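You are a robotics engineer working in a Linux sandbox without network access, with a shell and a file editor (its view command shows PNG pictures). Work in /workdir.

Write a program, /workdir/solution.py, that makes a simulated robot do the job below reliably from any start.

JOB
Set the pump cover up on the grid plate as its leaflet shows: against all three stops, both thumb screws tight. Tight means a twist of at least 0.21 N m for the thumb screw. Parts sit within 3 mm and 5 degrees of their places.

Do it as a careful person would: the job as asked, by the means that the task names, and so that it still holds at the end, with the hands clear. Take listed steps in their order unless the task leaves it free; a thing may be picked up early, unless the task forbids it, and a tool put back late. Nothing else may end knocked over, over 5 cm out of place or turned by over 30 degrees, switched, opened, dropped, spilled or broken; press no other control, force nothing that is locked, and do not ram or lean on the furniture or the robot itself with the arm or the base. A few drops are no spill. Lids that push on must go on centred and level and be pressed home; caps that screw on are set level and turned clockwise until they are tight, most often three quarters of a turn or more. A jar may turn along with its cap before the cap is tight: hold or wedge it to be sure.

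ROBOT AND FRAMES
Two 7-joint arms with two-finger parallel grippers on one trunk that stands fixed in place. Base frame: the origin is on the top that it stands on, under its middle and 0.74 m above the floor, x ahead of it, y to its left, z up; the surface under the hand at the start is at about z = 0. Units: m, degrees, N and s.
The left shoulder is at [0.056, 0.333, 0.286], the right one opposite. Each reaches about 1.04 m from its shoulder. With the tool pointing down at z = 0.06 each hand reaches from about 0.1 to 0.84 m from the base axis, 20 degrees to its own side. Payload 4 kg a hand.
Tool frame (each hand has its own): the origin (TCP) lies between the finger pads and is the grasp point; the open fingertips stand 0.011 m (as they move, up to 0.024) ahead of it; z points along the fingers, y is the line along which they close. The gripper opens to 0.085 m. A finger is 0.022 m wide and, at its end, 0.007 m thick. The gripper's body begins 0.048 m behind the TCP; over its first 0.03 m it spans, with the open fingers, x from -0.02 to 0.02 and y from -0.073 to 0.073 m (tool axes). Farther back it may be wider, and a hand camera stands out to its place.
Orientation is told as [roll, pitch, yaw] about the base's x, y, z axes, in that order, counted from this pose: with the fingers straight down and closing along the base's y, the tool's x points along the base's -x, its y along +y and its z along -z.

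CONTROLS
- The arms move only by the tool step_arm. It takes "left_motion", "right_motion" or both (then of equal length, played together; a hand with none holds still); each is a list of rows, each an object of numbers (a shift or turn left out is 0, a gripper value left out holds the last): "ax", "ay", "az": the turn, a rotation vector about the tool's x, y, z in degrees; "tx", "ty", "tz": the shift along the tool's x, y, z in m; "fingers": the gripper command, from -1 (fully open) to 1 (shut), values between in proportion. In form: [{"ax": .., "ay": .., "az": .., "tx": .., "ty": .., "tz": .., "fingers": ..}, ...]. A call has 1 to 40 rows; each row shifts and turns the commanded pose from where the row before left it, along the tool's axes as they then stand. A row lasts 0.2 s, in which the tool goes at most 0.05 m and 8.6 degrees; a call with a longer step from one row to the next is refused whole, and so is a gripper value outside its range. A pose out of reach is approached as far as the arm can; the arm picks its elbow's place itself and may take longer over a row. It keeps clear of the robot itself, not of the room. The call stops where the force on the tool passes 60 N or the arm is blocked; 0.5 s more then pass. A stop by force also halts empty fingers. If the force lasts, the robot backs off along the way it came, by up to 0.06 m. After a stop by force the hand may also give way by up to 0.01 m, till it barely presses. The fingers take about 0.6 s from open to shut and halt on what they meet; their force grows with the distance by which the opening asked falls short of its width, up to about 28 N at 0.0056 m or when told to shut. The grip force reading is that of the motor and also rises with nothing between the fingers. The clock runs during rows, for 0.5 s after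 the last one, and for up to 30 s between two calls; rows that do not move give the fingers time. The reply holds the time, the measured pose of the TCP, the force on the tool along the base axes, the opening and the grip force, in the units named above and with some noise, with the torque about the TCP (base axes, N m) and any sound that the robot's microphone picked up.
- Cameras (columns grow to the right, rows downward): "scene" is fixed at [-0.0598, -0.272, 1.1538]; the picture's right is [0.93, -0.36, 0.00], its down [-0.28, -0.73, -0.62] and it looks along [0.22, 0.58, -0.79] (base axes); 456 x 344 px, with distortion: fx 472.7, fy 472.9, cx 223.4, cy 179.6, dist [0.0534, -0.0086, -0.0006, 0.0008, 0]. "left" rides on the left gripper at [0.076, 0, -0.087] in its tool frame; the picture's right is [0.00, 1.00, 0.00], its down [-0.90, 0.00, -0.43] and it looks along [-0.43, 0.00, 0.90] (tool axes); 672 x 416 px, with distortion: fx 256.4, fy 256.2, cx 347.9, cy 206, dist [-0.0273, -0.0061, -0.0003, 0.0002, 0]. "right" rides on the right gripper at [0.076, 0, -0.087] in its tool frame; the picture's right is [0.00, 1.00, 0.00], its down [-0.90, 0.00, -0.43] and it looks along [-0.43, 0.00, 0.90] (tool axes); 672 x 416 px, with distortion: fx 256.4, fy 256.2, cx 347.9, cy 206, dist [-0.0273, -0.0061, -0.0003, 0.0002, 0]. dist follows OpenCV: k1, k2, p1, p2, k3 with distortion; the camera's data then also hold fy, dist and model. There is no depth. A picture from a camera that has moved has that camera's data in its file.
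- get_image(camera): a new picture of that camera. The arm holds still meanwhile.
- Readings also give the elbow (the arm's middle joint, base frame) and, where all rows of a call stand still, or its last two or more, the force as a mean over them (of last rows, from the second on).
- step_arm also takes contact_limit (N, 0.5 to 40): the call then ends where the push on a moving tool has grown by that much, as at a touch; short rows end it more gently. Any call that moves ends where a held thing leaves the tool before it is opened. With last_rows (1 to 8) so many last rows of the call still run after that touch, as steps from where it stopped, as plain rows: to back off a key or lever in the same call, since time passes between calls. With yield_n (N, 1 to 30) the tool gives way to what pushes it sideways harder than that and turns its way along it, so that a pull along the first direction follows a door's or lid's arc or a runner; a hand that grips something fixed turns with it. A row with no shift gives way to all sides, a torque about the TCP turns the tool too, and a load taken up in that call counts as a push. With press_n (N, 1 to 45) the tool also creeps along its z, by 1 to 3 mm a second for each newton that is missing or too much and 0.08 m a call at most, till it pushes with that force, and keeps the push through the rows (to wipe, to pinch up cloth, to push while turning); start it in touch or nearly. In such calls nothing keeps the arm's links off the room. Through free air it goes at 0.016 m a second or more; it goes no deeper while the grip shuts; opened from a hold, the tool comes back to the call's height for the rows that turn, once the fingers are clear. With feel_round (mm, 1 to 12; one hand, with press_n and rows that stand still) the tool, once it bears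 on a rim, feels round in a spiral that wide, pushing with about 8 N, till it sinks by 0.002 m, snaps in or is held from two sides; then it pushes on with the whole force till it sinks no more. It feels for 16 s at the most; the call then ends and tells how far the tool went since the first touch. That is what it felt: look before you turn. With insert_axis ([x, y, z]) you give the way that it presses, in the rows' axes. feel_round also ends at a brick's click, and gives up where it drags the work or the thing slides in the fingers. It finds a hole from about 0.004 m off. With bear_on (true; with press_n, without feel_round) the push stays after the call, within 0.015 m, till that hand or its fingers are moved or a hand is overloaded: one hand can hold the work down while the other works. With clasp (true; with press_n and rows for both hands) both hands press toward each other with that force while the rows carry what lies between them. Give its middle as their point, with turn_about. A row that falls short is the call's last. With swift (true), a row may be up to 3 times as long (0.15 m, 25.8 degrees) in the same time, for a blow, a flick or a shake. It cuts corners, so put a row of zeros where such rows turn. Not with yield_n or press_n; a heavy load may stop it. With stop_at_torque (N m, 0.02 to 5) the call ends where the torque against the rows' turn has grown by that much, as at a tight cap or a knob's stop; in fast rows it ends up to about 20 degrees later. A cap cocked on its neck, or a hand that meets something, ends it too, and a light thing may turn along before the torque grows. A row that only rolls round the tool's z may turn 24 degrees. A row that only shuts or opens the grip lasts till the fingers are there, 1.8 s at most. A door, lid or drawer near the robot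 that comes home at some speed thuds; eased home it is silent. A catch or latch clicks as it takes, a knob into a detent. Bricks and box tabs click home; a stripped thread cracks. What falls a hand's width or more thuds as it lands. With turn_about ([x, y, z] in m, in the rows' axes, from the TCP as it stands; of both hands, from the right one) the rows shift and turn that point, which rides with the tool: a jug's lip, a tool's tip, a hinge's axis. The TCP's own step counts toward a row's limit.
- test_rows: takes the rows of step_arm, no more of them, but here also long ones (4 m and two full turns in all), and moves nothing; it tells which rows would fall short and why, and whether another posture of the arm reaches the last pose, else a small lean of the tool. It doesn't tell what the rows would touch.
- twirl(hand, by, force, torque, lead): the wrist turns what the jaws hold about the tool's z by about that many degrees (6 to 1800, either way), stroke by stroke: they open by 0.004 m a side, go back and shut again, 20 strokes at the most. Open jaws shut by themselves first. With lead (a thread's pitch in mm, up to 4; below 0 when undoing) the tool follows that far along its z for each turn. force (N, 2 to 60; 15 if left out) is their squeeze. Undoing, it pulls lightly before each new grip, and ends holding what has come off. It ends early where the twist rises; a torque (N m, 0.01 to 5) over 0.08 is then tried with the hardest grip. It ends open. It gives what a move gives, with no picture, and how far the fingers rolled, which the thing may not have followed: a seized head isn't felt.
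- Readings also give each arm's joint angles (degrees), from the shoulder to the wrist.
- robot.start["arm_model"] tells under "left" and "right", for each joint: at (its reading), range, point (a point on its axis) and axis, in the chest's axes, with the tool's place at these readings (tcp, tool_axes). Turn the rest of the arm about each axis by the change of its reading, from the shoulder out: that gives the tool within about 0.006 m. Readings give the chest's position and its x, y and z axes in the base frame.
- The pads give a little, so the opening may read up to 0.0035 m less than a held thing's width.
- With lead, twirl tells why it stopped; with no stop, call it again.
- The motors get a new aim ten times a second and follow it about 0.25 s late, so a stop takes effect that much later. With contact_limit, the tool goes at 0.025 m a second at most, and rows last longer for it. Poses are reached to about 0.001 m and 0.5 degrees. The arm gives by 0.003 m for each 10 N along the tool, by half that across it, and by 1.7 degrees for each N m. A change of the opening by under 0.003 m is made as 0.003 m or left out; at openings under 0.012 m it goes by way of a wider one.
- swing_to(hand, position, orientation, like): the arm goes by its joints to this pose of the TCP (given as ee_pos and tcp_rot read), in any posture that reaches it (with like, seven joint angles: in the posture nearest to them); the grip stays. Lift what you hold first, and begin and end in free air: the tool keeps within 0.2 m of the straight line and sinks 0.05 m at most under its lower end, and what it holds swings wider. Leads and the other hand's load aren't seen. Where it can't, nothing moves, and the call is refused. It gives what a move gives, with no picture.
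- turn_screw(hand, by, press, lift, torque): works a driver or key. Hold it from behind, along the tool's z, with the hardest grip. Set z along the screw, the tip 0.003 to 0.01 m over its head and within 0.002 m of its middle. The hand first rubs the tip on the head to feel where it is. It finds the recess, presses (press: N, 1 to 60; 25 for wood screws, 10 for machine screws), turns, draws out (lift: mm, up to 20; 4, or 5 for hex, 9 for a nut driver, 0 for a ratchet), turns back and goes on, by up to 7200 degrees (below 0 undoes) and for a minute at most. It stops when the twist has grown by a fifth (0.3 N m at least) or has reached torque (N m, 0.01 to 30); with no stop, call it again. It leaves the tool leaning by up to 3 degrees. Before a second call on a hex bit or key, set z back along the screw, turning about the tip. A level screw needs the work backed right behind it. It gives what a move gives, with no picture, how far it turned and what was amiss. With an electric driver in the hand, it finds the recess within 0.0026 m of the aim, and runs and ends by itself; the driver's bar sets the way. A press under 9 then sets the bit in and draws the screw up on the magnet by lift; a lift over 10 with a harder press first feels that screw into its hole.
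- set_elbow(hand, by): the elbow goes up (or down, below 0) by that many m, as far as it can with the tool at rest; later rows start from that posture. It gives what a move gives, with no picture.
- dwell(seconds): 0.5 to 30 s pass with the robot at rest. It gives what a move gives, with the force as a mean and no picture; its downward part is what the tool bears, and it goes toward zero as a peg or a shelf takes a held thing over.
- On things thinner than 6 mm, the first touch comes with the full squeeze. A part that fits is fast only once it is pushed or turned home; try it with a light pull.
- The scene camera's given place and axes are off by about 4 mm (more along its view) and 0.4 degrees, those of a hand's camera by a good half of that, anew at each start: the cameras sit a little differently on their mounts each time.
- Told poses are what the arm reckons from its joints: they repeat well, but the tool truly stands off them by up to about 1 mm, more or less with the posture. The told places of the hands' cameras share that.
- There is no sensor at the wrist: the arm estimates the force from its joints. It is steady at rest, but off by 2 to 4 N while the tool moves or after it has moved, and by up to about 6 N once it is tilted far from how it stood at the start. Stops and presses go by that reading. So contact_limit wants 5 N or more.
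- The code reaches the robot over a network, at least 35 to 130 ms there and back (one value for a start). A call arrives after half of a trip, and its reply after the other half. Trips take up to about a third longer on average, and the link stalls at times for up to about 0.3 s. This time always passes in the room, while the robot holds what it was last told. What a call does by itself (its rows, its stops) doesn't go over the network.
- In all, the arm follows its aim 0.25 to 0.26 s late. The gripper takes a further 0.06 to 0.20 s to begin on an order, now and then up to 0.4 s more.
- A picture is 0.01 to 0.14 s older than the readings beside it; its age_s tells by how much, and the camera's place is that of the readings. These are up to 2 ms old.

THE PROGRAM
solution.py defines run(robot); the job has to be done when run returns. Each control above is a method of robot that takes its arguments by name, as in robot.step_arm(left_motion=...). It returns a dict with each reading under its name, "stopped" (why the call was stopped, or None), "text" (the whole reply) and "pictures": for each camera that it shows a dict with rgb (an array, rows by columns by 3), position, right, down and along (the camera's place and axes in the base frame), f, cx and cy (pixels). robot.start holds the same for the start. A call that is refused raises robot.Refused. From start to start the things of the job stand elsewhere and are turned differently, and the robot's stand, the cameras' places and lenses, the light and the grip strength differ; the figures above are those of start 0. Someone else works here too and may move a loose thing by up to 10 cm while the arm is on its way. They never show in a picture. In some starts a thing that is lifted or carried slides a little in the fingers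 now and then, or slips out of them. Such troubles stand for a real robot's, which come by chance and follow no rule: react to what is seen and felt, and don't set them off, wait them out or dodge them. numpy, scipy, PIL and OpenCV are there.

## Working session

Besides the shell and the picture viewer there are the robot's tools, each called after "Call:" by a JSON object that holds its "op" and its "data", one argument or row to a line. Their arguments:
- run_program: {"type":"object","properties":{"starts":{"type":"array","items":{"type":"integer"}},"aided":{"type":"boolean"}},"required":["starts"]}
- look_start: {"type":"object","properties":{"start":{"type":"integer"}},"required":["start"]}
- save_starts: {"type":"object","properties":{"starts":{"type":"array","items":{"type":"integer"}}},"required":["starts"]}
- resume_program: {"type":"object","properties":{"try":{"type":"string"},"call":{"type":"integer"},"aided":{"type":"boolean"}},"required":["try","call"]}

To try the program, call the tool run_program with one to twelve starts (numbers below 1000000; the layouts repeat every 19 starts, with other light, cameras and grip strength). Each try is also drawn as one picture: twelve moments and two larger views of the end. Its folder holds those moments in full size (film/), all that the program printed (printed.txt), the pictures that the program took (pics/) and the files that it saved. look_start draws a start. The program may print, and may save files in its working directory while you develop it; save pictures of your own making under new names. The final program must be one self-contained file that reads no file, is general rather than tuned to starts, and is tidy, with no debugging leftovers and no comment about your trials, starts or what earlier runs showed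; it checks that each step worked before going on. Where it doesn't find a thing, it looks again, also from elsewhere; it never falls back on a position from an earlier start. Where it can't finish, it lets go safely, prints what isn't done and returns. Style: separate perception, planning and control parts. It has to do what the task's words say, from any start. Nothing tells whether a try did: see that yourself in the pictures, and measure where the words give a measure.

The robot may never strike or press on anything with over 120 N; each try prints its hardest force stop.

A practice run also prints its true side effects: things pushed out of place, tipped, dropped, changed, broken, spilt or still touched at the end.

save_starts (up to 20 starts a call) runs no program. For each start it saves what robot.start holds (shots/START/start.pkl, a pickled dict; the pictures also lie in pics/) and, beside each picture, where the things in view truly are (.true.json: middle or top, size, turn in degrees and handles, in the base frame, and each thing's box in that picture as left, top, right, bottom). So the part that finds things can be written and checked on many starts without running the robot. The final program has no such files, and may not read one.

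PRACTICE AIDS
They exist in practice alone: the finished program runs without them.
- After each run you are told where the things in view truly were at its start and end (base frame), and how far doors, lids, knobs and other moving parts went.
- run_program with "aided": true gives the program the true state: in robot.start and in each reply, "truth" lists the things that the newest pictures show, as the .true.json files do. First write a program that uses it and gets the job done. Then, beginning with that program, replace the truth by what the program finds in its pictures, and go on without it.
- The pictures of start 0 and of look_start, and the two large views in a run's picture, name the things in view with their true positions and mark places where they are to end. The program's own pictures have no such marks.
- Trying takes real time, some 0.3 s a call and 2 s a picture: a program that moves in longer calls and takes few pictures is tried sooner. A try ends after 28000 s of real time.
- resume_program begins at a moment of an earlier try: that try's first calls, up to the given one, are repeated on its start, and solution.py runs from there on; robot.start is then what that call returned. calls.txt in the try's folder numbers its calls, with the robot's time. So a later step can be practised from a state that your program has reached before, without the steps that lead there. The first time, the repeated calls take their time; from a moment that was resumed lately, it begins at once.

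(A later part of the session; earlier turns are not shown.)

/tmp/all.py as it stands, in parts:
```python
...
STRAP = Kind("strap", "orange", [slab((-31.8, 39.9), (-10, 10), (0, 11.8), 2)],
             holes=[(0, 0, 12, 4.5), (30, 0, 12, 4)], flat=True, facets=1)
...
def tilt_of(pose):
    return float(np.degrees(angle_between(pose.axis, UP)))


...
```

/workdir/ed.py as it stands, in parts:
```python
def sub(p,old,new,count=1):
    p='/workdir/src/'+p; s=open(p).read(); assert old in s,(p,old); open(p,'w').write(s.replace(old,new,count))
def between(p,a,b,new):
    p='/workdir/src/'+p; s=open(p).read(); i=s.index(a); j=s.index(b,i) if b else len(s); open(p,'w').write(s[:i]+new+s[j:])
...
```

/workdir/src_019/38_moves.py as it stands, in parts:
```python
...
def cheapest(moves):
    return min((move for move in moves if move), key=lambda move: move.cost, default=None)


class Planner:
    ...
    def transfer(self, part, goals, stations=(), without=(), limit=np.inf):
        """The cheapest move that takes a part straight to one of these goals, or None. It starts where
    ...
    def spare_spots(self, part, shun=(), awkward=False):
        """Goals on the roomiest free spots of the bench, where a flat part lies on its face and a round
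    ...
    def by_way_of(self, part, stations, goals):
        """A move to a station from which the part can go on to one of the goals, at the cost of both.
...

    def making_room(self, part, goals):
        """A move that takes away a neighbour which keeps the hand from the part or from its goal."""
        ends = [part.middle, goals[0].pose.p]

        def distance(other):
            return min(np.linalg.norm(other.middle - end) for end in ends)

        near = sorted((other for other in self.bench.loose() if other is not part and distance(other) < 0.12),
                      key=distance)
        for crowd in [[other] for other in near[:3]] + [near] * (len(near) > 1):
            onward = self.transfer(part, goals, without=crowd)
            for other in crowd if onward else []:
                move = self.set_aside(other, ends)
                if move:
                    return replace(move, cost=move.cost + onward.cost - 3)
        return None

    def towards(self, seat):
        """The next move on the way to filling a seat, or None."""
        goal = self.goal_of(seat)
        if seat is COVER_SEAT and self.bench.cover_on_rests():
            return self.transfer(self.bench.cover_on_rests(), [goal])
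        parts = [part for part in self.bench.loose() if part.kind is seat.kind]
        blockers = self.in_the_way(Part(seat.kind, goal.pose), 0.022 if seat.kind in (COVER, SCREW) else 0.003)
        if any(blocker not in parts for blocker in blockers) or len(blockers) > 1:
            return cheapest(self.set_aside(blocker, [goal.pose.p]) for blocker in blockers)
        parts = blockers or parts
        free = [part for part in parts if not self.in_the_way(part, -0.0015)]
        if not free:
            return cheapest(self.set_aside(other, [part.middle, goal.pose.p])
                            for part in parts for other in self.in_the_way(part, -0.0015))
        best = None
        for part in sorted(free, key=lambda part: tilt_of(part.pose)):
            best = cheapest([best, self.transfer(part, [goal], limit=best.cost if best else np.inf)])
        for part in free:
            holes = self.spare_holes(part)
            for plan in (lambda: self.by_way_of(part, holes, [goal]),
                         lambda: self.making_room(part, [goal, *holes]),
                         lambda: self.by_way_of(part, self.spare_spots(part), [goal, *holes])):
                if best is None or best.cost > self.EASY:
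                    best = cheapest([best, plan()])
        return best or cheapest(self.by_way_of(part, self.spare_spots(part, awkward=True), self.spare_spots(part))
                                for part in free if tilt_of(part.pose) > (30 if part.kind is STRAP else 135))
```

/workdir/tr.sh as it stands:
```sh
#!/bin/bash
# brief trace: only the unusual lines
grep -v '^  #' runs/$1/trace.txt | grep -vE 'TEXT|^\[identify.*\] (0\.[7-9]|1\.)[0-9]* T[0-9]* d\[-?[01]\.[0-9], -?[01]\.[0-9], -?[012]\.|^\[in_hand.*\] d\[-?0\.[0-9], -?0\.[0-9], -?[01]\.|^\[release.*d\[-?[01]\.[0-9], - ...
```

View /workdir/v/a.png

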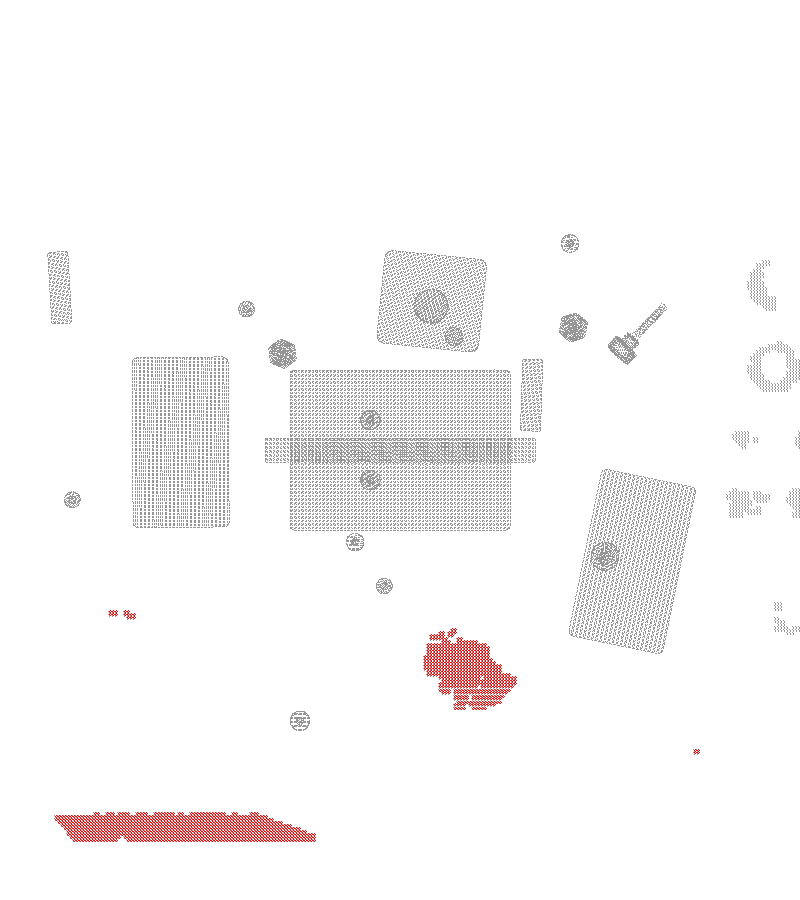

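```bash
cd /workdir && cat > e1.py <<'EOF'
from ed import *
between('38_moves.py','        return best or cheapest(self.by_way_of(part, self.spare_spots(part, awkward=True)',None,'''        return best or cheapest(map(self.laying_down, free))
''')
sub('38_moves.py','''    def making_room(self''','''    def laying_down(self, part):
        """For a round part on its head or a strap on its edge, a move on the way to its lying on the bench."""
        if tilt_of(part.pose) < (30 if part.kind is STRAP else 135):
            return None
        spots = self.spare_spots(part)
        return self.transfer(part, spots) or self.by_way_of(part, self.spare_spots(part, awkward=True), spots)

    def making_room(self''')
EOF
PYTHONPATH=. python e1.py; cat t3.py; for s in 16 17 29 32 24 19; do echo "=== $s"; ./tr.sh 019_start$s 150 | grep -vE '^\[inspect|^\[search_near 0.[012]s|^[0-9]+ > .* T0 -> \(.*cost [1-3]\.|^\[take_stock' ; done
```

```text
# offline planning test from a checkpoint: python t3.py RUN CK
from rs import *
def simulate(job,quiet=False):
    b=job.bench; rig=job.rig; rig.parking={}
    for a in rig.arms:
        q=parking_postures(rig.space(a),a.posture)[0]; a.posture=q; rig.parking[a]=q
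    print('park',[np.degrees(a.posture).round() for a in rig.arms])
    for seat in LEAFLET:
        for k in range(5):
            if b.part_in(seat): break
            t=time.process_time(); m=job.planner().towards(seat)
            if m is None:
                print('  NO MOVE',seat,f'{time.process_time()-t:.1f}s',[(b.plate.inverse()(p.middle).round(3),round(tilt_of(p.pose))) for p in b.loose() if p.kind is seat.kind])
                for p in b.loose():
                    if p.kind is seat.kind: p.pose=b.plate*seat.pose; break
                break
            o=rig.other(m.arm); o.posture=rig.parking[o]
            sp=job.rig.work_space(m.arm); P=sp.path(m.pick.posture,m.place.posture)
            st=-1
            if P:
                R=[m.pick.posture,*P]; st=straying(m.arm.chain.forward(np.concatenate([np.linspace(a,c,15) for a,c in zip(R,R[1:])]))[0][:,-1])
            if not quiet or m.cost>6.5 or m.goal.seat is not seat or not 0<st<.08: print('  ',dev.describe(m,b,G),f'{time.process_time()-t:.1f}s legs {len(P or [])} stray {st:.2f} dq {np.degrees(np.abs(m.pick.posture-m.place.posture).max()):.0f}')
            m.part.pose=m.place.part_pose; m.arm.posture=m.place.posture
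if __name__=='__main__':
    for r in sys.argv[1:]:
        run,ck=r.split('/'); print(r); simulate(job_at(run,int(ck)))
=== 16
138 > NONE
190 > r stop (-0.130,0.032) T90 -> bench w16 lean 0/0 gap 2.0/8.0 cost 5.9
214 > r stop (-0.031,0.140) T90 -> (1,2) w16 lean -30/60 gap 8.0/8.0 cost 5.6
[in_hand 0.0s] NONE
PRINT Setback: the heel post is not in the fingers as it should be.
[search_near 0.4s] cover [82,145,-8]; strap [-34,-122,-10]; strap [-118,138,-10]; screw [127,-183,-1] T80; screw [266,87,48]; tower [54,-116,44]; towe
[identify 0.0s] NONE
441 > l thumb screw (0.127,-0.183) T80 -> (2,0) w28 lean 24/-60 gap 8.0/8.0 cost 6.0
[identify 0.0s] NONE
[identify 0.0s] NONE
[identify 0.6s] 0.93 T0 d[-0.3,-0.3,-5.3] r[-0.3,-0.0,-28.5]
[identify 0.6s] 0.81 T0 d[0.0,-0.5,-5.1] r[-0.1,0.4,-0.8]
[identify 0.0s] NONE
[still_there 0.1s] tower d[-0.3,-0.1,0.1] r[-0.0,-0.3,0.1] like 0.74 agree 0.31
543 > r tower (0.351,0.010) T84 -> (3,2) w26 lean -39/45 gap 6.5/8.0 cost 4.1
[identify 0.9s] 0.37 T84 d[-2.0,0.0,-0.0] r[3.9,59.8,-3.7]
[search_near 6.0s]  missing ['tower']
[sighted 29.4s] NONE
586 > r tower (-0.153,0.070) T106 -> bench w10 lean 39/51 gap 3.0/8.0 cost 9.2
[sighted 2.2s] r tower (-0.153,0.070) T106 -> bench w10 lean 38/51 gap 3.0/8.0 cost 7.9
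[still_there 0.0s] tower NONE
PRINT Setback: a tower did not stay where it was put.
[identify 1.0s] 0.69 T0 d[0.2,0.7,-0.3] r[0.1,0.2,-1.2]
[identify 0.0s] NONE
[search_near 6.3s]  missing ['tower']
[search_near 3.3s] tower [200,-91,-2] T84 missing []
630 > l tower (0.200,-0.091) T84 -> (3,2) w30 lean -24/60 gap 8.0/8.0 cost 5.1
[in_hand 0.0s] d[-1.0,-0.2,-0.2] r[0.0,-0.0,-0.2] like 0.86 agree 0.44
[identify 0.0s] NONE
[identify 0.0s] NONE
PRINT The pump cover is set up.
=== 17
86 > r rest (0.036,-0.148) T90 -> (1,0) w20 lean 45/-45 gap 8.0/4.0 cost 7.2
[sighted 2.4s] r rest (0.036,-0.147) T90 -> (1,0) w20 lean 45/-45 gap 8.0/4.0 cost 6.8
PRINT Setback: the fingers do not hold the rest.
[search_near 0.5s] stop [-196,-62,23]; stop [-253,112,16]; stop [-120,203,16];  post [189,128,12];  post [133,-45,12]; cover [-24,146,-8]; strap [-320
123 > r rest (0.121,-0.185) T90 -> bench w20 lean -0/0 gap 8.0/8.0 cost 5.0
149 > r rest (-0.059,-0.180) T90 -> (1,0) w20 lean -45/45 gap 8.0/4.2 cost 8.5
[sighted 2.9s] r rest (-0.059,-0.179) T90 -> (1,0) w20 lean -45/45 gap 8.0/4.2 cost 8.2
PRINT Setback: a thumb screw was not lifted.
[search_near 2.6s]  post [189,128,12]; cover [-24,146,-8]; strap [-320,-84,-10]; strap [202,157,-10]; screw [267,-55,50]; tower [112,139,44]; tower [2
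[still_there 0.0s] thumb screw NONE
PRINT Setback: a thumb screw did not stay where it was put.
[search_near 0.8s]  post [189,128,12]; cover [-24,146,-8]; strap [-320,-84,-10]; strap [202,157,-10]; screw [267,-55,50]; tower [112,139,44]; tower [2
365 > r thumb screw (0.029,-0.060) T80 -> bench w28 lean 5/5 gap 8.0/8.0 cost 1.9
[release 0.1s] ended d[0.4,2.0,-0.0] r[0.2,0.3,-0.2]
451 > r strap (-0.320,-0.084) T0 -> bench w72 lean -15/-15 gap 8.0/8.0 cost 5.6
[sighted 3.5s] r strap (-0.320,-0.084) T0 -> bench w72 lean -15/-15 gap 8.0/8.0 cost 6.0
539 > r thumb screw (-0.091,-0.180) T80 -> (2,0) w28 lean 20/-60 gap 8.0/8.0 cost 3.8
[release 0.1s] ended d[-0.6,-2.5,-0.8] r[-0.1,0.8,-1.2]
[identify 0.0s] NONE
[identify 0.0s] NONE
[identify 0.6s] 0.90 T0 d[-0.0,-0.5,-4.3] r[-0.0,-0.0,27.6]
[identify 0.0s] NONE
[identify 0.0s] NONE
[identify 0.0s] NONE
PRINT The pump cover is set up.
=== 29
275 > r strap (-0.330,-0.041) T0 -> (-2,0) w20 lean -15/-15 gap 8.0/4.0 cost 4.6
299 > l strap (0.080,-0.212) T0 -> (2,0) w20 lean -15/-15 gap 8.0/8.0 cost 4.7
[identify 0.8s] 0.69 T0 d[-0.2,-0.3,0.4] r[0.2,0.1,-1.4]
333 > r thumb screw (0.276,-0.033) T85 -> (-2,0) w28 lean -25/60 gap 8.0/8.0 cost 4.1
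[identify 0.7s] 0.63 T80 d[-2.9,-0.6,-0.0] r[-5.4,-5.1,11.8]
[still_there 0.0s] thumb screw NONE
PRINT Setback: a thumb screw did not stay where it was put.
[still_there 0.1s] strap d[-3.9,0.0,-0.1] r[0.1,0.1,-5.4] like 0.64 agree 0.40
[identify 1.0s] 0.87 T0 d[-7.9,0.5,0.2] r[-0.8,-0.8,-14.7]
[still_there 0.0s] stop d[2.0,0.1,0.5] r[-0.6,0.3,-0.2] like 0.47 agree 0.66
[identify 0.3s] 0.69 T0 d[2.0,0.4,1.1] r[1.2,-0.3,-8.2]
[search_near 2.7s] strap [-65,-7,34]; screw [163,-34,-1] T80; tower [-86,155,44]; tower [171,133,44]; screw [-50,17,41] T50 missing []
370 > r strap (-0.065,-0.007) T0 -> bench w20 lean -0/0 gap 4.0/8.0 cost 2.8
393 > r thumb screw (-0.050,0.017) T50 -> bench w28 lean -12/-35 gap 7.0/8.0 cost 4.2
[release 0.1s] ended d[-2.2,-1.3,-0.3] r[0.1,0.1,-0.8]
449 > r thumb screw (-0.279,0.138) T80 -> (-2,0) w28 lean 20/-60 gap 8.0/8.0 cost 4.0
493 > r thumb screw (0.163,-0.034) T80 -> (2,0) w28 lean -20/60 gap 2.0/8.0 cost 6.0
[identify 0.8s] 0.91 T0 d[0.1,0.0,-5.4] r[-0.3,-0.0,55.7]
[identify 0.8s] 0.84 T0 d[-0.2,0.0,-4.4] r[0.1,0.1,6.6]
[still_there 0.1s] tower d[0.1,-0.1,0.0] r[-0.1,-0.4,-0.2] like 0.74 agree 0.38
[still_there 0.1s] tower d[0.0,0.2,0.2] r[-0.0,-0.5,0.3] like 0.59 agree 0.65
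[identify 0.0s] NONE
PRINT The pump cover is set up.
=== 32
380 > r thumb screw (0.130,0.036) T96 -> bench w12 lean -16/10 gap 8.0/8.0 cost 6.3
[release 0.1s] ended d[-2.0,1.3,-0.1] r[0.1,-0.1,-1.4]
408 > r thumb screw (-0.101,-0.262) T80 -> (2,0) w28 lean 50/-30 gap 8.0/8.0 cost 3.9
[identify 0.0s] NONE
[still_there 0.1s] thumb screw d[0.1,0.9,-3.1] r[-0.5,-0.2,-0.3] like 0.56 agree 0.60
[identify 0.8s] 0.65 T0 d[-0.2,-0.0,-4.9] r[-0.2,0.4,-15.4]
[identify 0.7s] 0.86 T0 d[-0.1,0.1,-5.0] r[-0.0,0.0,149.4]
[still_there 0.0s] strap d[-1.0,0.1,-0.1] r[0.0,-0.0,0.6] like 0.47 agree 0.70
[identify 0.0s] NONE
[identify 0.0s] NONE
[identify 0.4s] 0.69 T0 d[-0.3,0.2,-0.5] r[0.0,-0.1,-0.6]
[still_there 0.1s] tower d[-0.0,-0.1,-0.0] r[-0.0,0.0,0.1] like 0.72 agree 0.20
[still_there 0.0s] tower d[-0.2,-0.3,0.0] r[-0.1,-0.2,0.0] like 0.74 agree 0.47
[identify 0.0s] NONE
PRINT The pump cover is set up.
=== 24
335 > l thumb screw (0.153,0.004) T80 -> (-2,0) w28 lean -20/60 gap 5.8/8.0 cost 4.5
371 > r thumb screw (0.192,-0.161) T80 -> (2,0) w28 lean -20/60 gap 6.8/8.0 cost 4.4
[identify 1.0s] 0.86 T0 d[-0.2,-0.0,-4.7] r[0.1,0.0,-4.8]
[identify 0.0s] NONE
[in_hand 0.1s] d[0.0,-0.0,2.5] r[-0.0,0.0,0.0] like 0.71 agree 0.25
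[still_there 0.0s] tower d[0.6,0.6,-0.1] r[0.0,0.1,0.9] like 0.83 agree 0.24
[still_there 0.1s] tower d[0.0,-0.3,0.1] r[0.0,-0.4,0.5] like 0.82 agree 0.45
[identify 1.1s] 0.69 T0 d[0.2,-0.2,-0.4] r[-0.1,-0.1,-0.6]
PRINT The pump cover is set up.
=== 19
[in_hand 0.0s] d[-1.1,0.1,-0.2] r[-0.0,-0.1,0.0] like 0.31 agree 0.52
154 > l stop (-0.299,-0.056) T90 -> bench w16 lean -15/-15 gap 8.0/8.0 cost 5.3
180 > l stop (-0.209,-0.219) T90 -> (1,2) w16 lean -30/60 gap 8.0/8.0 cost 5.0
306 > l strap (-0.184,0.163) T95 -> bench w72 lean -25/60 gap 8.0/8.0 cost 8.4
[identify 0.6s] 0.83 T0 d[5.5,0.3,-11.0] r[-21.5,-92.3,-0.7]
[identify 0.5s] 0.73 T0 d[-4.1,-2.5,0.2] r[0.1,0.2,0.3]
[identify 0.4s] 0.67 T0 d[-0.1,-0.1,0.2] r[-0.1,-0.5,0.2]
[identify 0.4s] 0.67 T0 d[-0.1,-0.2,-0.3] r[0.0,0.0,0.1]
[identify 0.3s] 0.66 T0 d[-0.6,-0.1,-0.9] r[0.0,-0.0,-2.5]
[still_there 0.1s] thumb screw d[0.5,0.7,-3.8] r[-0.5,-0.4,0.1] like 0.64 agree 0.66
[identify 0.6s] 0.68 T0 d[-0.2,-0.4,-5.2] r[-0.3,-0.3,-14.1]
[identify 0.6s] 0.78 T0 d[-0.1,0.1,-5.0] r[0.4,0.3,35.7]
[identify 0.0s] NONE
[identify 0.4s] 0.67 T0 d[0.0,-0.0,-0.2] r[0.0,-0.0,-0.0]
[still_there 0.1s] tower d[0.3,0.2,0.0] r[-0.1,-0.3,-19.9] like 0.62 agree 0.35
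[identify 0.4s] 0.63 T0 d[-2.4,0.4,0.6] r[0.2,0.1,20.8]
[still_there 0.1s] tower d[-0.5,-0.4,0.1] r[0.2,-0.2,0.5] like 0.74 agree 0.46
[still_there 0.1s] tower d[0.5,-0.4,-0.1] r[0.2,0.1,0.1] like 0.62 agree 0.48
[identify 0.0s] NONE
[identify 0.4s] 0.63 T0 d[-0.2,-0.2,0.0] r[-0.0,-0.0,0.1]
PRINT The pump cover is set up.
```

```bash
cd /workdir && seg(){ awk -v a=$2 -v b=$3 '/^== CK/{on=($3>=a && $3<b)} on' runs/$1/trace.txt | grep -vE ' swing |TEXT' | sed -E 's/ step_//; s/, /,/g; s/.contact_limit.: /CL/' | cut -c1-${4:-170}; }; grep -n '^== CK' runs/019_start17/trace.txt | sed -n '10,16p'; seg 019_start17 270 366 | grep -vE '^\[inspect|search_near' | head -90
```

```text
339:== CK 271 heel post at hole (3, 0)
372:== CK 296 heel post at hole (3, 0)
421:== CK 333 heel post at hole (3, 0)
449:== CK 354 cover at hole (0, 0)
464:== CK 365 cover at hole (0, 0)
494:== CK 388 cover at hole (0, 0)
544:== CK 427 strap at hole (-2, 0)
== CK 271 heel post at hole (3,0)
[towards 2.7s] r thumb screw (0.086,0.005) T0 -> (3,-2) w28 lean -0/0 gap 8.0/8.0 cost 1.3
  #272 r t544 1 [-0.7,-0.2,-18.9]   -> [312.3,160.5,143.4] [-0.1,-0.1,134.9] F[0.0,-2.0,-0.0] o34.3
  #274 img right
  #275 r t547 1 [0.0,0.0,0.0] [-0.04]  -> [277.8,31.0,186.1] [10.9,10.5,154.7] F[2.0,-1.0,-1.0] o44.4
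  #277 r t550 1 [-0.0,0.0,0.0]   -> [317.2,-16.4,160.4] [0.1,0.1,120.0] F[-1.0,0.0,-1.0] o44.4
  #278 img right
[identify 0.4s] 0.98 T0 d[-0.1,0.7,-0.4] r[0.0,-0.0,-2.5]
[sighted 1.4s] r thumb screw (0.085,0.004) T0 -> (3,-2) w28 lean -0/0 gap 8.0/8.0 cost 1.3
  #279 r t552 1 [0.0,0.0,0.0] [-0.04]  -> [317.2,-16.4,160.5] [0.1,0.1,120.0] F[-1.0,0.0,-1.0] o44.4
  #280 r t552 1 [-0.7,-0.3,0.4]   -> [316.3,-15.0,160.2] [0.1,0.1,120.0] F[-1.0,0.0,-1.0] o44.4
  #281 r t558 28 [0.0,-0.0,80.0]  {CL7.0} -> [317.0,-15.0,79.8] [0.2,0.1,120.0] F[1.0,-1.0,0.0] o44.4
  #282 r t560 1 [0.0,0.0,0.0] [1.0]  -> [316.6,-15.1,80.2] [0.3,0.0,120.0] F[1.0,-1.0,1.0] o28.4
  #283 img right
[in_hand 0.0s] d[-0.2,0.3,-0.1] r[0.0,-0.0,0.0] like 0.85 agree 0.84
  #284 r t562 9 [-0.0,0.0,-30.0]  {CL16.0} -> [317.5,-15.3,103.9] [0.1,0.0,120.0] F[2.0,-0.0,-0.0] o0.0 STOP stopped in row 7 (right hand): the held thing left the tool; 
  #285 r t563 1 [0.0,0.0,0.0] [-0.04]  -> [317.6,-15.0,104.0] [0.1,0.0,120.0] F[2.0,-0.0,-0.0] o44.4
  #286 r t565 6 [0.0,0.0,-80.0]   -> [317.5,-14.9,183.8] [0.1,0.0,120.0] F[0.0,-1.0,-1.0] o44.4
PRINT Setback: a thumb screw was not lifted.
  #287 r t566 1 [0.0,0.0,0.0] [-1.0]  -> [317.6,-15.0,183.5] [0.1,0.0,120.0] F[1.0,-1.0,-2.0] o85.1
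  #289 img right
  #291 img right
  #292 r t571 1 [1.4,0.9,-3.3]   -> [257.1,121.3,141.1] [13.4,20.0,157.1] F[3.0,-1.0,-1.0] o85.1
  #294 img right
  #296 img right
== CK 296 heel post at hole (3,0)
[towards 1.9s] r thumb screw (0.086,-0.004) T0 -> (3,-2) w28 lean 0/0 gap 8.0/8.0 cost 1.3
  #298 img right
  #299 r t587 1 [0.0,0.0,0.0] [-0.04]  -> [278.9,48.1,145.5] [-7.5,18.9,104.0] F[1.0,-1.0,-3.0] o44.9
  #301 r t589 1 [-0.0,-0.0,-0.0]   -> [308.3,-16.4,160.8] [0.1,0.1,90.1] F[0.0,-0.0,0.0] o44.9
  #302 img right
[identify 0.3s] 0.99 T0 d[-0.4,0.9,-0.5] r[0.0,0.0,0.0]
[sighted 1.3s] r thumb screw (0.085,-0.004) T0 -> (3,-2) w28 lean -0/0 gap 8.0/8.0 cost 1.2
  #303 r t591 1 [0.0,0.0,0.0] [-0.04]  -> [308.3,-16.5,160.7] [0.1,0.1,90.1] F[0.0,0.0,0.0] o44.9
  #304 r t592 1 [-0.9,0.4,0.5]   -> [308.5,-15.7,159.7] [0.1,0.2,90.1] F[0.0,-0.0,-0.0] o44.9
  #305 r t598 27 [0.0,0.0,80.0]  {CL7.0} -> [308.5,-15.6,80.3] [0.1,0.2,90.1] F[1.0,-0.0,-0.0] o44.9
  #306 r t599 1 [0.0,0.0,0.0] [1.0]  -> [308.7,-15.6,80.4] [0.1,0.1,90.1] F[1.0,-0.0,-0.0] o28.4
  #307 img right
[in_hand 0.0s] d[0.1,0.0,0.2] r[0.0,0.0,0.0] like 0.87 agree 0.85
  #308 r t602 9 [0.0,0.0,-30.0]  {CL16.0} -> [308.1,-15.1,110.7] [0.1,0.1,90.1] F[-0.0,0.0,-2.0] o28.4
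  #309 r t603 3 [-0.1,0.2,-81.9]   -> [307.9,-15.6,192.4] [0.1,0.2,90.1] F[1.0,-1.0,-3.0] o28.4
  #311 r t605 2 [-0.0,-0.0,48.9]   -> [253.0,-20.5,142.7] [0.1,0.2,90.1] F[1.0,-1.0,-3.0] o28.4
  #312 img right
[in_hand 0.1s] d[-0.0,0.0,0.1] r[-0.0,-0.0,-0.0] like 0.84 agree 0.85
  #313 r t606 1 [-0.1,0.1,12.1]   -> [252.4,-20.8,130.7] [0.1,0.2,90.1] F[1.0,-1.0,-2.0] o28.4
  #314 r t612 34 [-0.1,-0.0,51.0]  {CL7.0} -> [253.4,-19.7,96.2] [0.1,0.1,90.1] F[0.0,-1.0,-1.0] o27.9 STOP stopped in row 27 (right hand): the force on the tool changed 
  #315 r t633 5 [0.0,0.0,0.0]  {'press_n': 10.0,'insert_axis': [-0.0,-0.0,1.0],'feel_round': 4} -> [257.2,-20.8,47.8] [1.3,5.7,90.2] F[-0.0,-1.0,1.0] o27.3 STOP stopped i
  #316 r t636 11 [8.6,2.0,-86.5]   -> [256.7,-21.0,135.6] [1.2,5.6,90.2] F[1.0,-1.0,-2.0] o27.3
  #317 r t636 1 [0.1,4.7,-7.9]   -> [252.0,-20.3,143.5] [-0.3,0.1,90.2] F[0.0,-2.0,-1.0] o27.3
  #318 img right
[in_hand 0.1s] d[-0.0,0.1,1.8] r[-0.0,0.0,0.0] like 0.40 agree 0.39
  #319 r t638 1 [-0.2,0.1,10.4]   -> [252.1,-20.2,132.4] [-0.2,0.2,90.2] F[-0.0,-2.0,-2.0] o27.3
  #320 r t645 35 [-0.0,0.0,51.0]  {CL7.0} -> [252.8,-20.1,80.5] [-0.2,0.2,90.2] F[2.0,-1.0,-1.0] o27.3
  #321 r t646 1 [0.0,0.0,0.0] [-0.04]  -> [252.8,-20.1,80.6] [-0.2,0.2,90.2] F[2.0,-0.0,0.0] o44.4
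  #322 r t648 6 [-0.0,0.0,-80.0]   -> [251.9,-19.8,160.1] [-0.3,0.1,90.2] F[-1.0,0.0,-1.0] o44.4
  #323 img right
[still_there 0.0s] thumb screw NONE
PRINT Setback: a thumb screw did not stay where it was put.
  #324 r t649 1 [0.0,0.0,0.0] [-1.0]  -> [252.0,-19.7,159.8] [-0.2,0.2,90.2] F[-1.0,0.0,-0.0] o84.7
  #326 img right
  #328 img right
  #330 img right
  #333 img right
== CK 333 heel post at hole (3,0)
[towards 0.8s] r heel post (0.189,0.128) T0 -> (3,0) w18 lean -0/0 gap 8.0/8.0 cost 1.4
  #335 img right
  #336 r t668 1 [0.0,0.0,0.0] [0.2]  -> [376.6,-79.8,166.6] [25.7,-24.9,-95.2] F[2.0,-1.0,-2.0] o34.1
  #338 r t672 1 [0.0,0.0,21.0]   -> [440.2,-119.4,122.3] [0.0,0.0,-120.0] F[1.0,-1.0,-1.0] o34.1
  #339 img right
[identify 0.3s] 0.95 T0 d[-0.1,-0.4,-0.8] r[0.0,-0.0,-1.1]
[sighted 1.3s] r heel post (0.189,0.128) T0 -> (3,0) w18 lean 0/0 gap 8.0/8.0 cost 1.3
  #340 r t674 1 [0.0,0.0,0.0] [0.2]  -> [440.2,-119.6,122.8] [0.1,0.0,-120.0] F[1.0,-1.0,-1.0] o34.1
  #341 r t674 1 [-0.4,0.2,0.8]   -> [440.1,-119.3,121.4] [0.0,0.0,-120.0] F[1.0,-1.0,-1.0] o34.1
  #342 r t680 27 [0.0,-0.0,80.0]  {CL7.0} -> [439.7,-118.9,42.1] [0.0,0.0,-120.0] F[1.0,-0.0,1.0] o34.1
  #343 r t681 1 [0.0,0.0,0.0] [1.0]  -> [440.9,-119.4,42.2] [0.0,0.0,-120.0] F[2.0,-1.0,1.0] o18.0
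  #344 img right
[in_hand 0.0s] d[-0.1,0.2,-0.2] r[0.0,0.2,0.0] like 0.88 agree 0.89
  #345 r t684 9 [0.0,0.0,-30.0]  {CL16.0} -> [440.7,-119.4,72.4] [0.0,0.0,-120.0] F[-0.0,-1.0,-1.0] o18.0
  #346 r t685 3 [0.3,0.2,-88.6]   -> [440.2,-119.8,161.7] [0.1,0.0,-120.0] F[1.0,0.0,-1.0] o18.0
  #348 r t688 3 [0.2,-0.0,81.7]   -> [312.2,-18.9,78.6] [-0.2,-0.2,-89.9] F[1.0,-1.0,-0.0] o18.0
  #349 img right
[in_hand 0.1s] d[0.0,0.2,-0.1] r[0.0,0.0,0.0] like 0.91 agree 0.76
  #350 r t689 1 [0.1,-0.7,12.3]   -> [311.3,-19.3,67.1] [-0.2,-0.3,-89.9] F[1.0,-0.0,-0.0] o18.0
  #351 r t693 16 [0.1,-0.0,23.0]  {CL7.0} -> [312.2,-19.1,45.2] [-0.2,-0.2,-89.9] F[1.0,-1.0,2.0] o18.0
  #352 r t694 1 [0.0,0.0,0.0] [0.2]  -> [312.2,-19.2,44.0] [-0.2,-0.2,-89.9] F[2.0,-0.0,0.0] o34.3
  #353 r t696 6 [0.0,-0.0,-80.0]   -> [312.5,-18.8,124.8] [-0.1,-0.1,-89.9] F[0.0,-1.0,-1.0] o34.3
  #354 img right
[release 0.1s] ended d[0.0,0.5,0.3] r[0.6,0.2,0.2]
== CK 354 cover at hole (0,0)
  #355 r t697 1 [0.0,0.0,0.0] [-1.0]  -> [312.3,-18.6,124.3] [-0.2,-0.2,-89.9] F[0.0,-1.0,-0.0] o84.7
```

```bash
cd /workdir && seg(){ awk -v a=$2 -v b=$3 '/^== CK/{on=($3>=a && $3<b)} on' runs/$1/trace.txt | grep -vE ' swing |TEXT' | sed -E 's/ step_//; s/, /,/g; s/.contact_limit.: /CL/' | cut -c1-${4:-170}; }; seg 019_start29 333 370 | grep -vE '^\[inspect|search_near' | head -36; grep -B12 -A3 'in_hand.*NONE' runs/019_start16/trace.txt | cut -c1-170; cat ih.py | head -40
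```

```text
== CK 333 thumb screw at hole (-2,0)
[towards 2.6s] r thumb screw (0.276,-0.033) T85 -> (-2,0) w28 lean -25/60 gap 8.0/8.0 cost 4.1
  #336 img right
  #338 img right
  #339 r t645 1 [0.0,0.0,0.0] [-0.04]  -> [286.4,-235.6,193.8] [-9.2,-16.8,158.4] F[2.0,1.0,1.0] o43.9
  #341 r t648 1 [5.0,-0.0,10.8]   -> [325.0,-208.8,129.2] [-0.1,-25.0,176.8] F[2.0,1.0,-0.0] o43.9
  #342 img right
[identify 0.7s] 0.63 T80 d[-2.9,-0.6,-0.0] r[-5.4,-5.1,11.8]
[sighted 2.6s] r thumb screw (0.277,-0.036) T80 -> (-2,0) w28 lean -20/60 gap 8.0/8.0 cost 3.7
  #343 r t651 1 [0.0,0.0,0.0] [-0.04]  -> [324.9,-208.7,129.3] [-0.2,-24.9,176.9] F[2.0,1.0,-0.0] o43.9
  #344 r t652 1 [-5.1,-0.1,-10.9]   -> [324.4,-209.0,141.1] [-0.2,-24.9,176.9] F[1.0,1.0,-0.0] o43.9
  #346 r t654 1 [3.7,-0.0,10.3]   -> [313.9,-200.7,130.1] [0.0,-20.2,-170.8] F[1.0,1.0,1.0] o43.9
  #347 r t660 28 [0.0,-0.0,80.0]  {CL7.0} -> [287.3,-205.1,55.3] [0.0,-20.2,-170.8] F[1.0,2.0,0.0] o43.9
  #348 r t661 1 [0.0,0.0,0.0] [1.0]  -> [287.4,-205.0,55.2] [0.0,-20.2,-170.8] F[2.0,2.0,0.0] o29.6
  #349 img right
[in_hand 0.0s] d[-0.3,0.2,0.0] r[-0.0,0.0,-0.0] like 0.78 agree 0.61
  #350 r t664 9 [-10.3,0.0,-28.2]  {CL16.0} -> [287.2,-205.2,85.1] [0.0,-20.1,-170.8] F[1.0,2.0,-2.0] o29.6
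  #351 r t665 3 [-21.6,0.1,-58.8]   -> [286.4,-205.3,148.3] [0.0,-20.1,-170.8] F[2.0,2.0,-2.0] o29.6
  #354 r t674 2 [-28.9,0.0,16.8]   -> [316.5,116.3,152.1] [-0.3,59.8,-75.5] F[-0.0,0.0,0.0] o29.6
  #355 img right
[in_hand 0.1s] d[-0.7,-0.2,0.4] r[-0.0,-0.0,-0.0] like 0.24 agree 0.54
  #356 r t675 1 [-9.7,0.2,5.6]   -> [316.7,116.3,140.2] [-0.3,59.8,-75.4] F[-2.0,-0.0,1.0] o29.6
  #357 r t683 34 [-44.1,0.0,25.7]  {CL7.0} -> [316.5,118.1,89.1] [-0.2,59.7,-75.4] F[0.0,0.0,1.0] o29.6
  #358 r t684 1 [0.0,0.0,0.0] [-0.04]  -> [316.8,118.1,89.1] [-0.2,59.8,-75.4] F[-0.0,0.0,2.0] o44.5
  #359 r t686 6 [0.0,0.0,-80.0]   -> [334.2,51.2,129.6] [-0.2,59.7,-75.4] F[-1.0,1.0,0.0] o44.5
  #360 img right
[still_there 0.0s] thumb screw NONE
PRINT Setback: a thumb screw did not stay where it was put.
  #361 r t687 1 [0.0,0.0,0.0] [-1.0]  -> [333.9,51.2,129.0] [-0.2,59.7,-75.4] F[-1.0,1.0,1.0] o85.3
  #363 img right
  #365 img right
  #367 img right
  #370 img right
[still_there 0.1s] strap d[-3.9,0.0,-0.1] r[0.1,0.1,-5.4] like 0.64 agree 0.40
[identify 1.0s] 0.87 T0 d[-7.9,0.5,0.2] r[-0.8,-0.8,-14.7]
[identify 0.4s] 0.70 T0 d[0.1,0.1,0.1] r[0.0,0.0,-0.1]
  #271 img right
  #272 step_ r t565 1 [0.0, 0.0, 0.0] [0.3]  -> [246.4, 108.6, 176.7] [-12.8, 8.3, 24.3] F[-0.0, -1.0, -0.0] o31.5
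  #273 swing r t568     -> [216.2, 56.0, 144.0] [-0.1, -0.2, 59.8] F[0.0, 1.0, 3.0] o31.5
  #274 step_ r t568 1 [0.0, -0.0, 20.5]   -> [215.3, 55.7, 123.5] [-0.1, 0.0, 59.8] F[-0.0, 0.0, 2.0] o31.5
  #275 img right
[identify 0.3s] 0.93 T0 d[0.5, 0.3, 2.0] r[0.0, 0.0, -5.9]
[sighted 1.3s] r heel post (0.014,-0.096) T0 -> (3, 0) w18 lean -0/0 gap 6.8/8.0 cost 1.7
  #276 step_ r t570 1 [0.0, 0.0, 0.0] [0.26]  -> [215.3, 55.7, 123.9] [0.0, -0.1, 59.8] F[-0.0, 0.0, 2.0] o31.5
  #277 step_ r t571 1 [-0.6, -0.3, -0.0]   -> [215.6, 56.7, 123.7] [0.0, -0.1, 59.8] F[-1.0, 0.0, 3.0] o31.5
  #278 step_ r t577 27 [0.0, -0.0, 80.0]  {'contact_limit': 7.0} -> [215.5, 56.6, 43.7] [-0.1, -0.1, 59.8] F[1.0, 1.0, 1.0] o31.5
  #279 step_ r t578 1 [0.0, 0.0, 0.0] [1.0]  -> [215.9, 56.3, 43.8] [-0.1, -0.1, 59.8] F[1.0, 1.0, 1.0] o18.0
  #280 img right
[in_hand 0.0s] NONE
  #281 step_ r t580 1 [0.0, 0.0, 0.0] [0.26]  -> [215.9, 56.3, 43.7] [-0.1, -0.1, 59.8] F[1.0, 1.0, 1.0] o31.5
  #282 step_ r t581 6 [0.0, 0.0, -80.0]   -> [216.2, 56.5, 124.1] [-0.1, -0.2, 59.8] F[3.0, 1.0, 0.0] o31.5
PRINT Setback: the heel post is not in the fingers as it should be.
from tv import *
import pickle
KIND={k.name:k for k in COUNTS}
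def cases(*runs):
    C=[]
    for r in runs:
        for d in pickle.load(open(f'ih_{r}.pkl','rb')):
            cam=Camera(d['pic']); cam.mount=Pose(*d['mount']); cam.white=d['white']
            v=View(cam,d['pic'],Pose(*d['tool']),0.02); v.free=d['free']; v.n=d['n']; v.truth=d['truth']; v.run=r
            C.append((KIND[d['kind']],Pose(*d['held']),v,d['res'] and Pose(*d['res'])))
    return C
def show(kind,held,v,size=300,half=.04):
    v=v.with_free(np.ones_like(v.free)); part=Part(kind,v.tool*held)
    a=overlay(v,part,half,size); w=copy.copy(v); w.rgb=np.dstack([v.paints[kind.paint]]*3)
    b=overlay(w,part,half,size); cv2.putText(a,str(v.n),(5,20),0,.7,(255,0,255),2)
    return np.vstack([a,b])
if __name__=='__main__':
    C=cases('011_start3')
    tile([show(k,h,v) for k,h,v,r in C if v.n in (127,216,221,420,425,170,175,371)],4)
```

```bash
cd /workdir && ls && wc -l src/*.py && cat build.sh && cat exp/all.py && ls runs | tail -20 && df -h /workdir | tail -1
```

```text
__pycache__
build.sh
dev.py
e1.py
ed.py
ev
exp
ih.py
ih_011_start1.pkl
ih_011_start3.pkl
kin0.py
lib0.py
mem.log
ortho0.py
pairs.pkl
pics
rs.py
runs
shots
solution.py
src
src_011
src_012
src_013
src_014
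src_016
src_019
start0
starts.pkl
swings.pkl
t.py
t1.py
t10.py
t11.py
t12.py
t13.py
t14.py
t15.py
t16.py
t17.py
t18.py
t19.py
t2.py
t20.py
t21.py
t22.py
t3.py
t4.py
t5.py
t6.py
t7.py
t8.py
t9.py
tr.sh
tri0.py
tv.py
v
   115 src/00_head.py
   198 src/10_kit.py
   299 src/20_view.py
   433 src/22_parts.py
    62 src/24_clutter.py
   148 src/26_bench.py
   187 src/30_arm.py
   163 src/32_room.py
   138 src/34_views.py
   151 src/36_holds.py
   289 src/38_moves.py
   223 src/40_arm.py
   133 src/50_look.py
   163 src/52_hand.py
   178 src/54_job.py
  2880 total
#!/bin/bash
cd /workdir
cat src/*.py "$@" > solution.py

def run(robot): whole(robot)
014_start14
014_start8
014_start9
015_start5
016_start15
016_start27
016_start28
016_start29
016_start30
016_start31
016_start32
017_start15
018_start15
019_start16
019_start17
019_start18
019_start19
019_start24
019_start29
019_start32
/dev/vda        252G  5.9G   76G   8% /
```

```bash
cd /workdir && cat src/54_job.py
```

```text
# ======================================================================================
# The job
# ======================================================================================

class Job:
    """Works through the leaflet, always at the first step that is not done."""
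    MOST_STEPS, MOST_TRIES = 120, 20

    def __init__(self, rig):
        self.rig = rig
        self.lookout = Lookout(rig)
        self.bench = self.lookout.bench
        self.setbacks, self.tries = [], Counter()
        self.transfer = None
        self.threaded, self.tight = set(), set()
        self.checked_for = None     # the seat that the set-up under it was last looked over for
        self.clamped = self.finished = False

    def planner(self, arms=None):
        spaces = {arm: self.rig.work_space(arm) for arm in arms or self.lookout.plates}
        return Planner(self.bench, spaces, self.setbacks)

    def attempt(self, task):
        self.tries[task] += 1
        if self.tries[task] > self.MOST_TRIES:
            raise Failure(f"no way was found to {task}")

    def sighted(self, move):
        """The move as it is best made once its part has been seen from near by, or None if things
        are not as they were thought to be."""
        rig, arm, part, stance = self.rig, move.arm, move.part, move.pick
        rig.call_on(arm)
        hover = rig.hover_posture(arm, stance.stand_off, stance.posture)
        views = self.lookout.close_views(arm, part.middle, 1 if tilt_of(part.pose) < 10 else 2,
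                                         [(stance.stand_off * CAMERA_IN_TOOL).p], hover)
        if not self.bench.review(views):
            arm.open_to(stance.opening)
            if not any(view.sees(part.middle) for view in views):
                views = self.lookout.tour(arm, [hover])
            rig.come_down_to(arm, stance.stand_off, stance.posture)
            if self.lookout.confirm(part, views + [arm.picture()]):
                final = self.planner([arm]).transfer(part, [move.goal])
                return final if final and rig.can_carry(final) else None
        self.lookout.search(arm, part.middle)
        return None

    def free_hand(self):
        transfer, self.transfer = self.transfer, None
        if transfer and transfer.arm.load:
            transfer.put_back()

    def make(self, move):
        """Makes a move; after a setback, frees the hand and finds out how things stand."""
        arm = move.arm
        try:
            final = self.sighted(move)
            if final:
                self.transfer = Transfer(self.lookout, final)
                self.transfer.carry_out()
                self.transfer = None
            else:
                self.setbacks.append((arm, move.pick.tool))
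        except (Setback, ValueError) as setback:
            print(f"Setback: {setback}.")
            self.setbacks += [(arm, move.pick.tool), (arm, move.place.tool)]
            if self.transfer:
                self.bench.forget(move.part)
                with suppress(Setback):
                    self.free_hand()
                self.lookout.find_again(arm)

    def fill(self, seat):
        """Takes the next step towards filling a seat. A screw that is in the way is undone first."""
        task = f"bring the {seat} into place"
        self.attempt(task)
        if seat is not self.checked_for:
            self.checked_for = None
        move = self.planner().towards(seat)
        if move is None:
            self.tries[task] += 3
            self.lookout.survey()
            return
        for screw in SCREW_SEATS:
            if screw in self.threaded and move.part is self.bench.part_in(screw):
                self.turn(screw, -WHOLE_THREAD)
                self.threaded.discard(screw)
                self.inspect()
                return
        self.make(move)

    def turn(self, seat, degrees):
        """Turns a thumb screw that far, or until it is tight."""
        grip = self.bench.plate.inverse()(self.bench.part_in(seat).pose.p)[2] + SCREW_GRIP_HEIGHT
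        stance = self.planner().upright_over(self.bench.plate(seat.pose(grip * UP)))
        self.threaded.add(seat)
        self.tight.discard(seat)
        if work_screw(self.lookout, *stance, degrees):
            self.tight.add(seat)

    def inspect(self):
        self.lookout.inspect(min(self.lookout.plates, key=lambda arm: arm.pose.p[2]))

    def clamp(self):
        """Looks the set-up over, and takes the next step towards a cover that is clamped against its stops."""
        bench = self.bench
        self.attempt("clamp the cover")
        self.inspect()
        if not all(map(bench.part_in, LEAFLET[:LEAFLET.index(SCREW_SEATS[-1]) + 1])):
            return
        self.tight = {seat for seat in self.tight if bench.screwed_down(seat)}
        leeway = 0.0004 if self.tight else 0.0001
        if self.tries["reseat"] < 3 and not against_stops(bench.plate.inverse() * bench.part_in(COVER_SEAT).pose, leeway):
            self.tries["reseat"] += 1
            for seat in filter(bench.screwed_down, SCREW_SEATS):
                self.turn(seat, -360)
            self.fill(COVER_SEAT)
        elif self.tight == set(SCREW_SEATS):
            self.clamped = True
        else:
            for seat in 2 * SCREW_SEATS:
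                self.turn(seat, WHOLE_THREAD)

    def advance(self):
        gap = self.bench.first_gap()
        if gap and gap.kind in (COVER, SCREW) and gap is not self.checked_for:
            self.attempt(f"check the set-up under the {gap}")
            self.inspect()
            self.checked_for = gap
        elif gap and gap.kind is not TOWER:
            self.clamped = False
            self.fill(gap)
        elif not self.clamped:
            self.clamp()
        elif gap:
            self.fill(gap)
        else:
            self.attempt("check the set-up")
            self.inspect()
            self.finished = not self.bench.first_gap()

    def work(self):
        self.lookout.survey()
        for _ in range(self.MOST_STEPS):
            try:
                self.advance()
            except (Setback, ValueError) as setback:
                print(f"Setback: {setback}.")
            if self.finished:
                return
        raise Failure("it took too many steps")

    def report(self):
        """Prints what is left to do."""
        empty = [str(seat) for seat in LEAFLET if not self.bench.part_in(seat)]
        loose = [str(seat) for seat in SCREW_SEATS if seat not in self.tight]
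        for heading, seats in (("Not in place", empty), ("Not tight", loose)):
            if seats:
                print(f"{heading}: {', '.join(seats)}.")


def run(robot):
    rig, job = Rig(robot), None
    try:
        job = Job(rig)
        job.work()
        print("The pump cover is set up.")
    except Exception as failure:
        print(f"The pump cover is not set up: {failure}.")
        if job:
            job.report()
    with suppress(Setback):
        if job:
            job.free_hand()
    for arm in rig.arms:
        with suppress(Setback):
            rig.park(arm)
```

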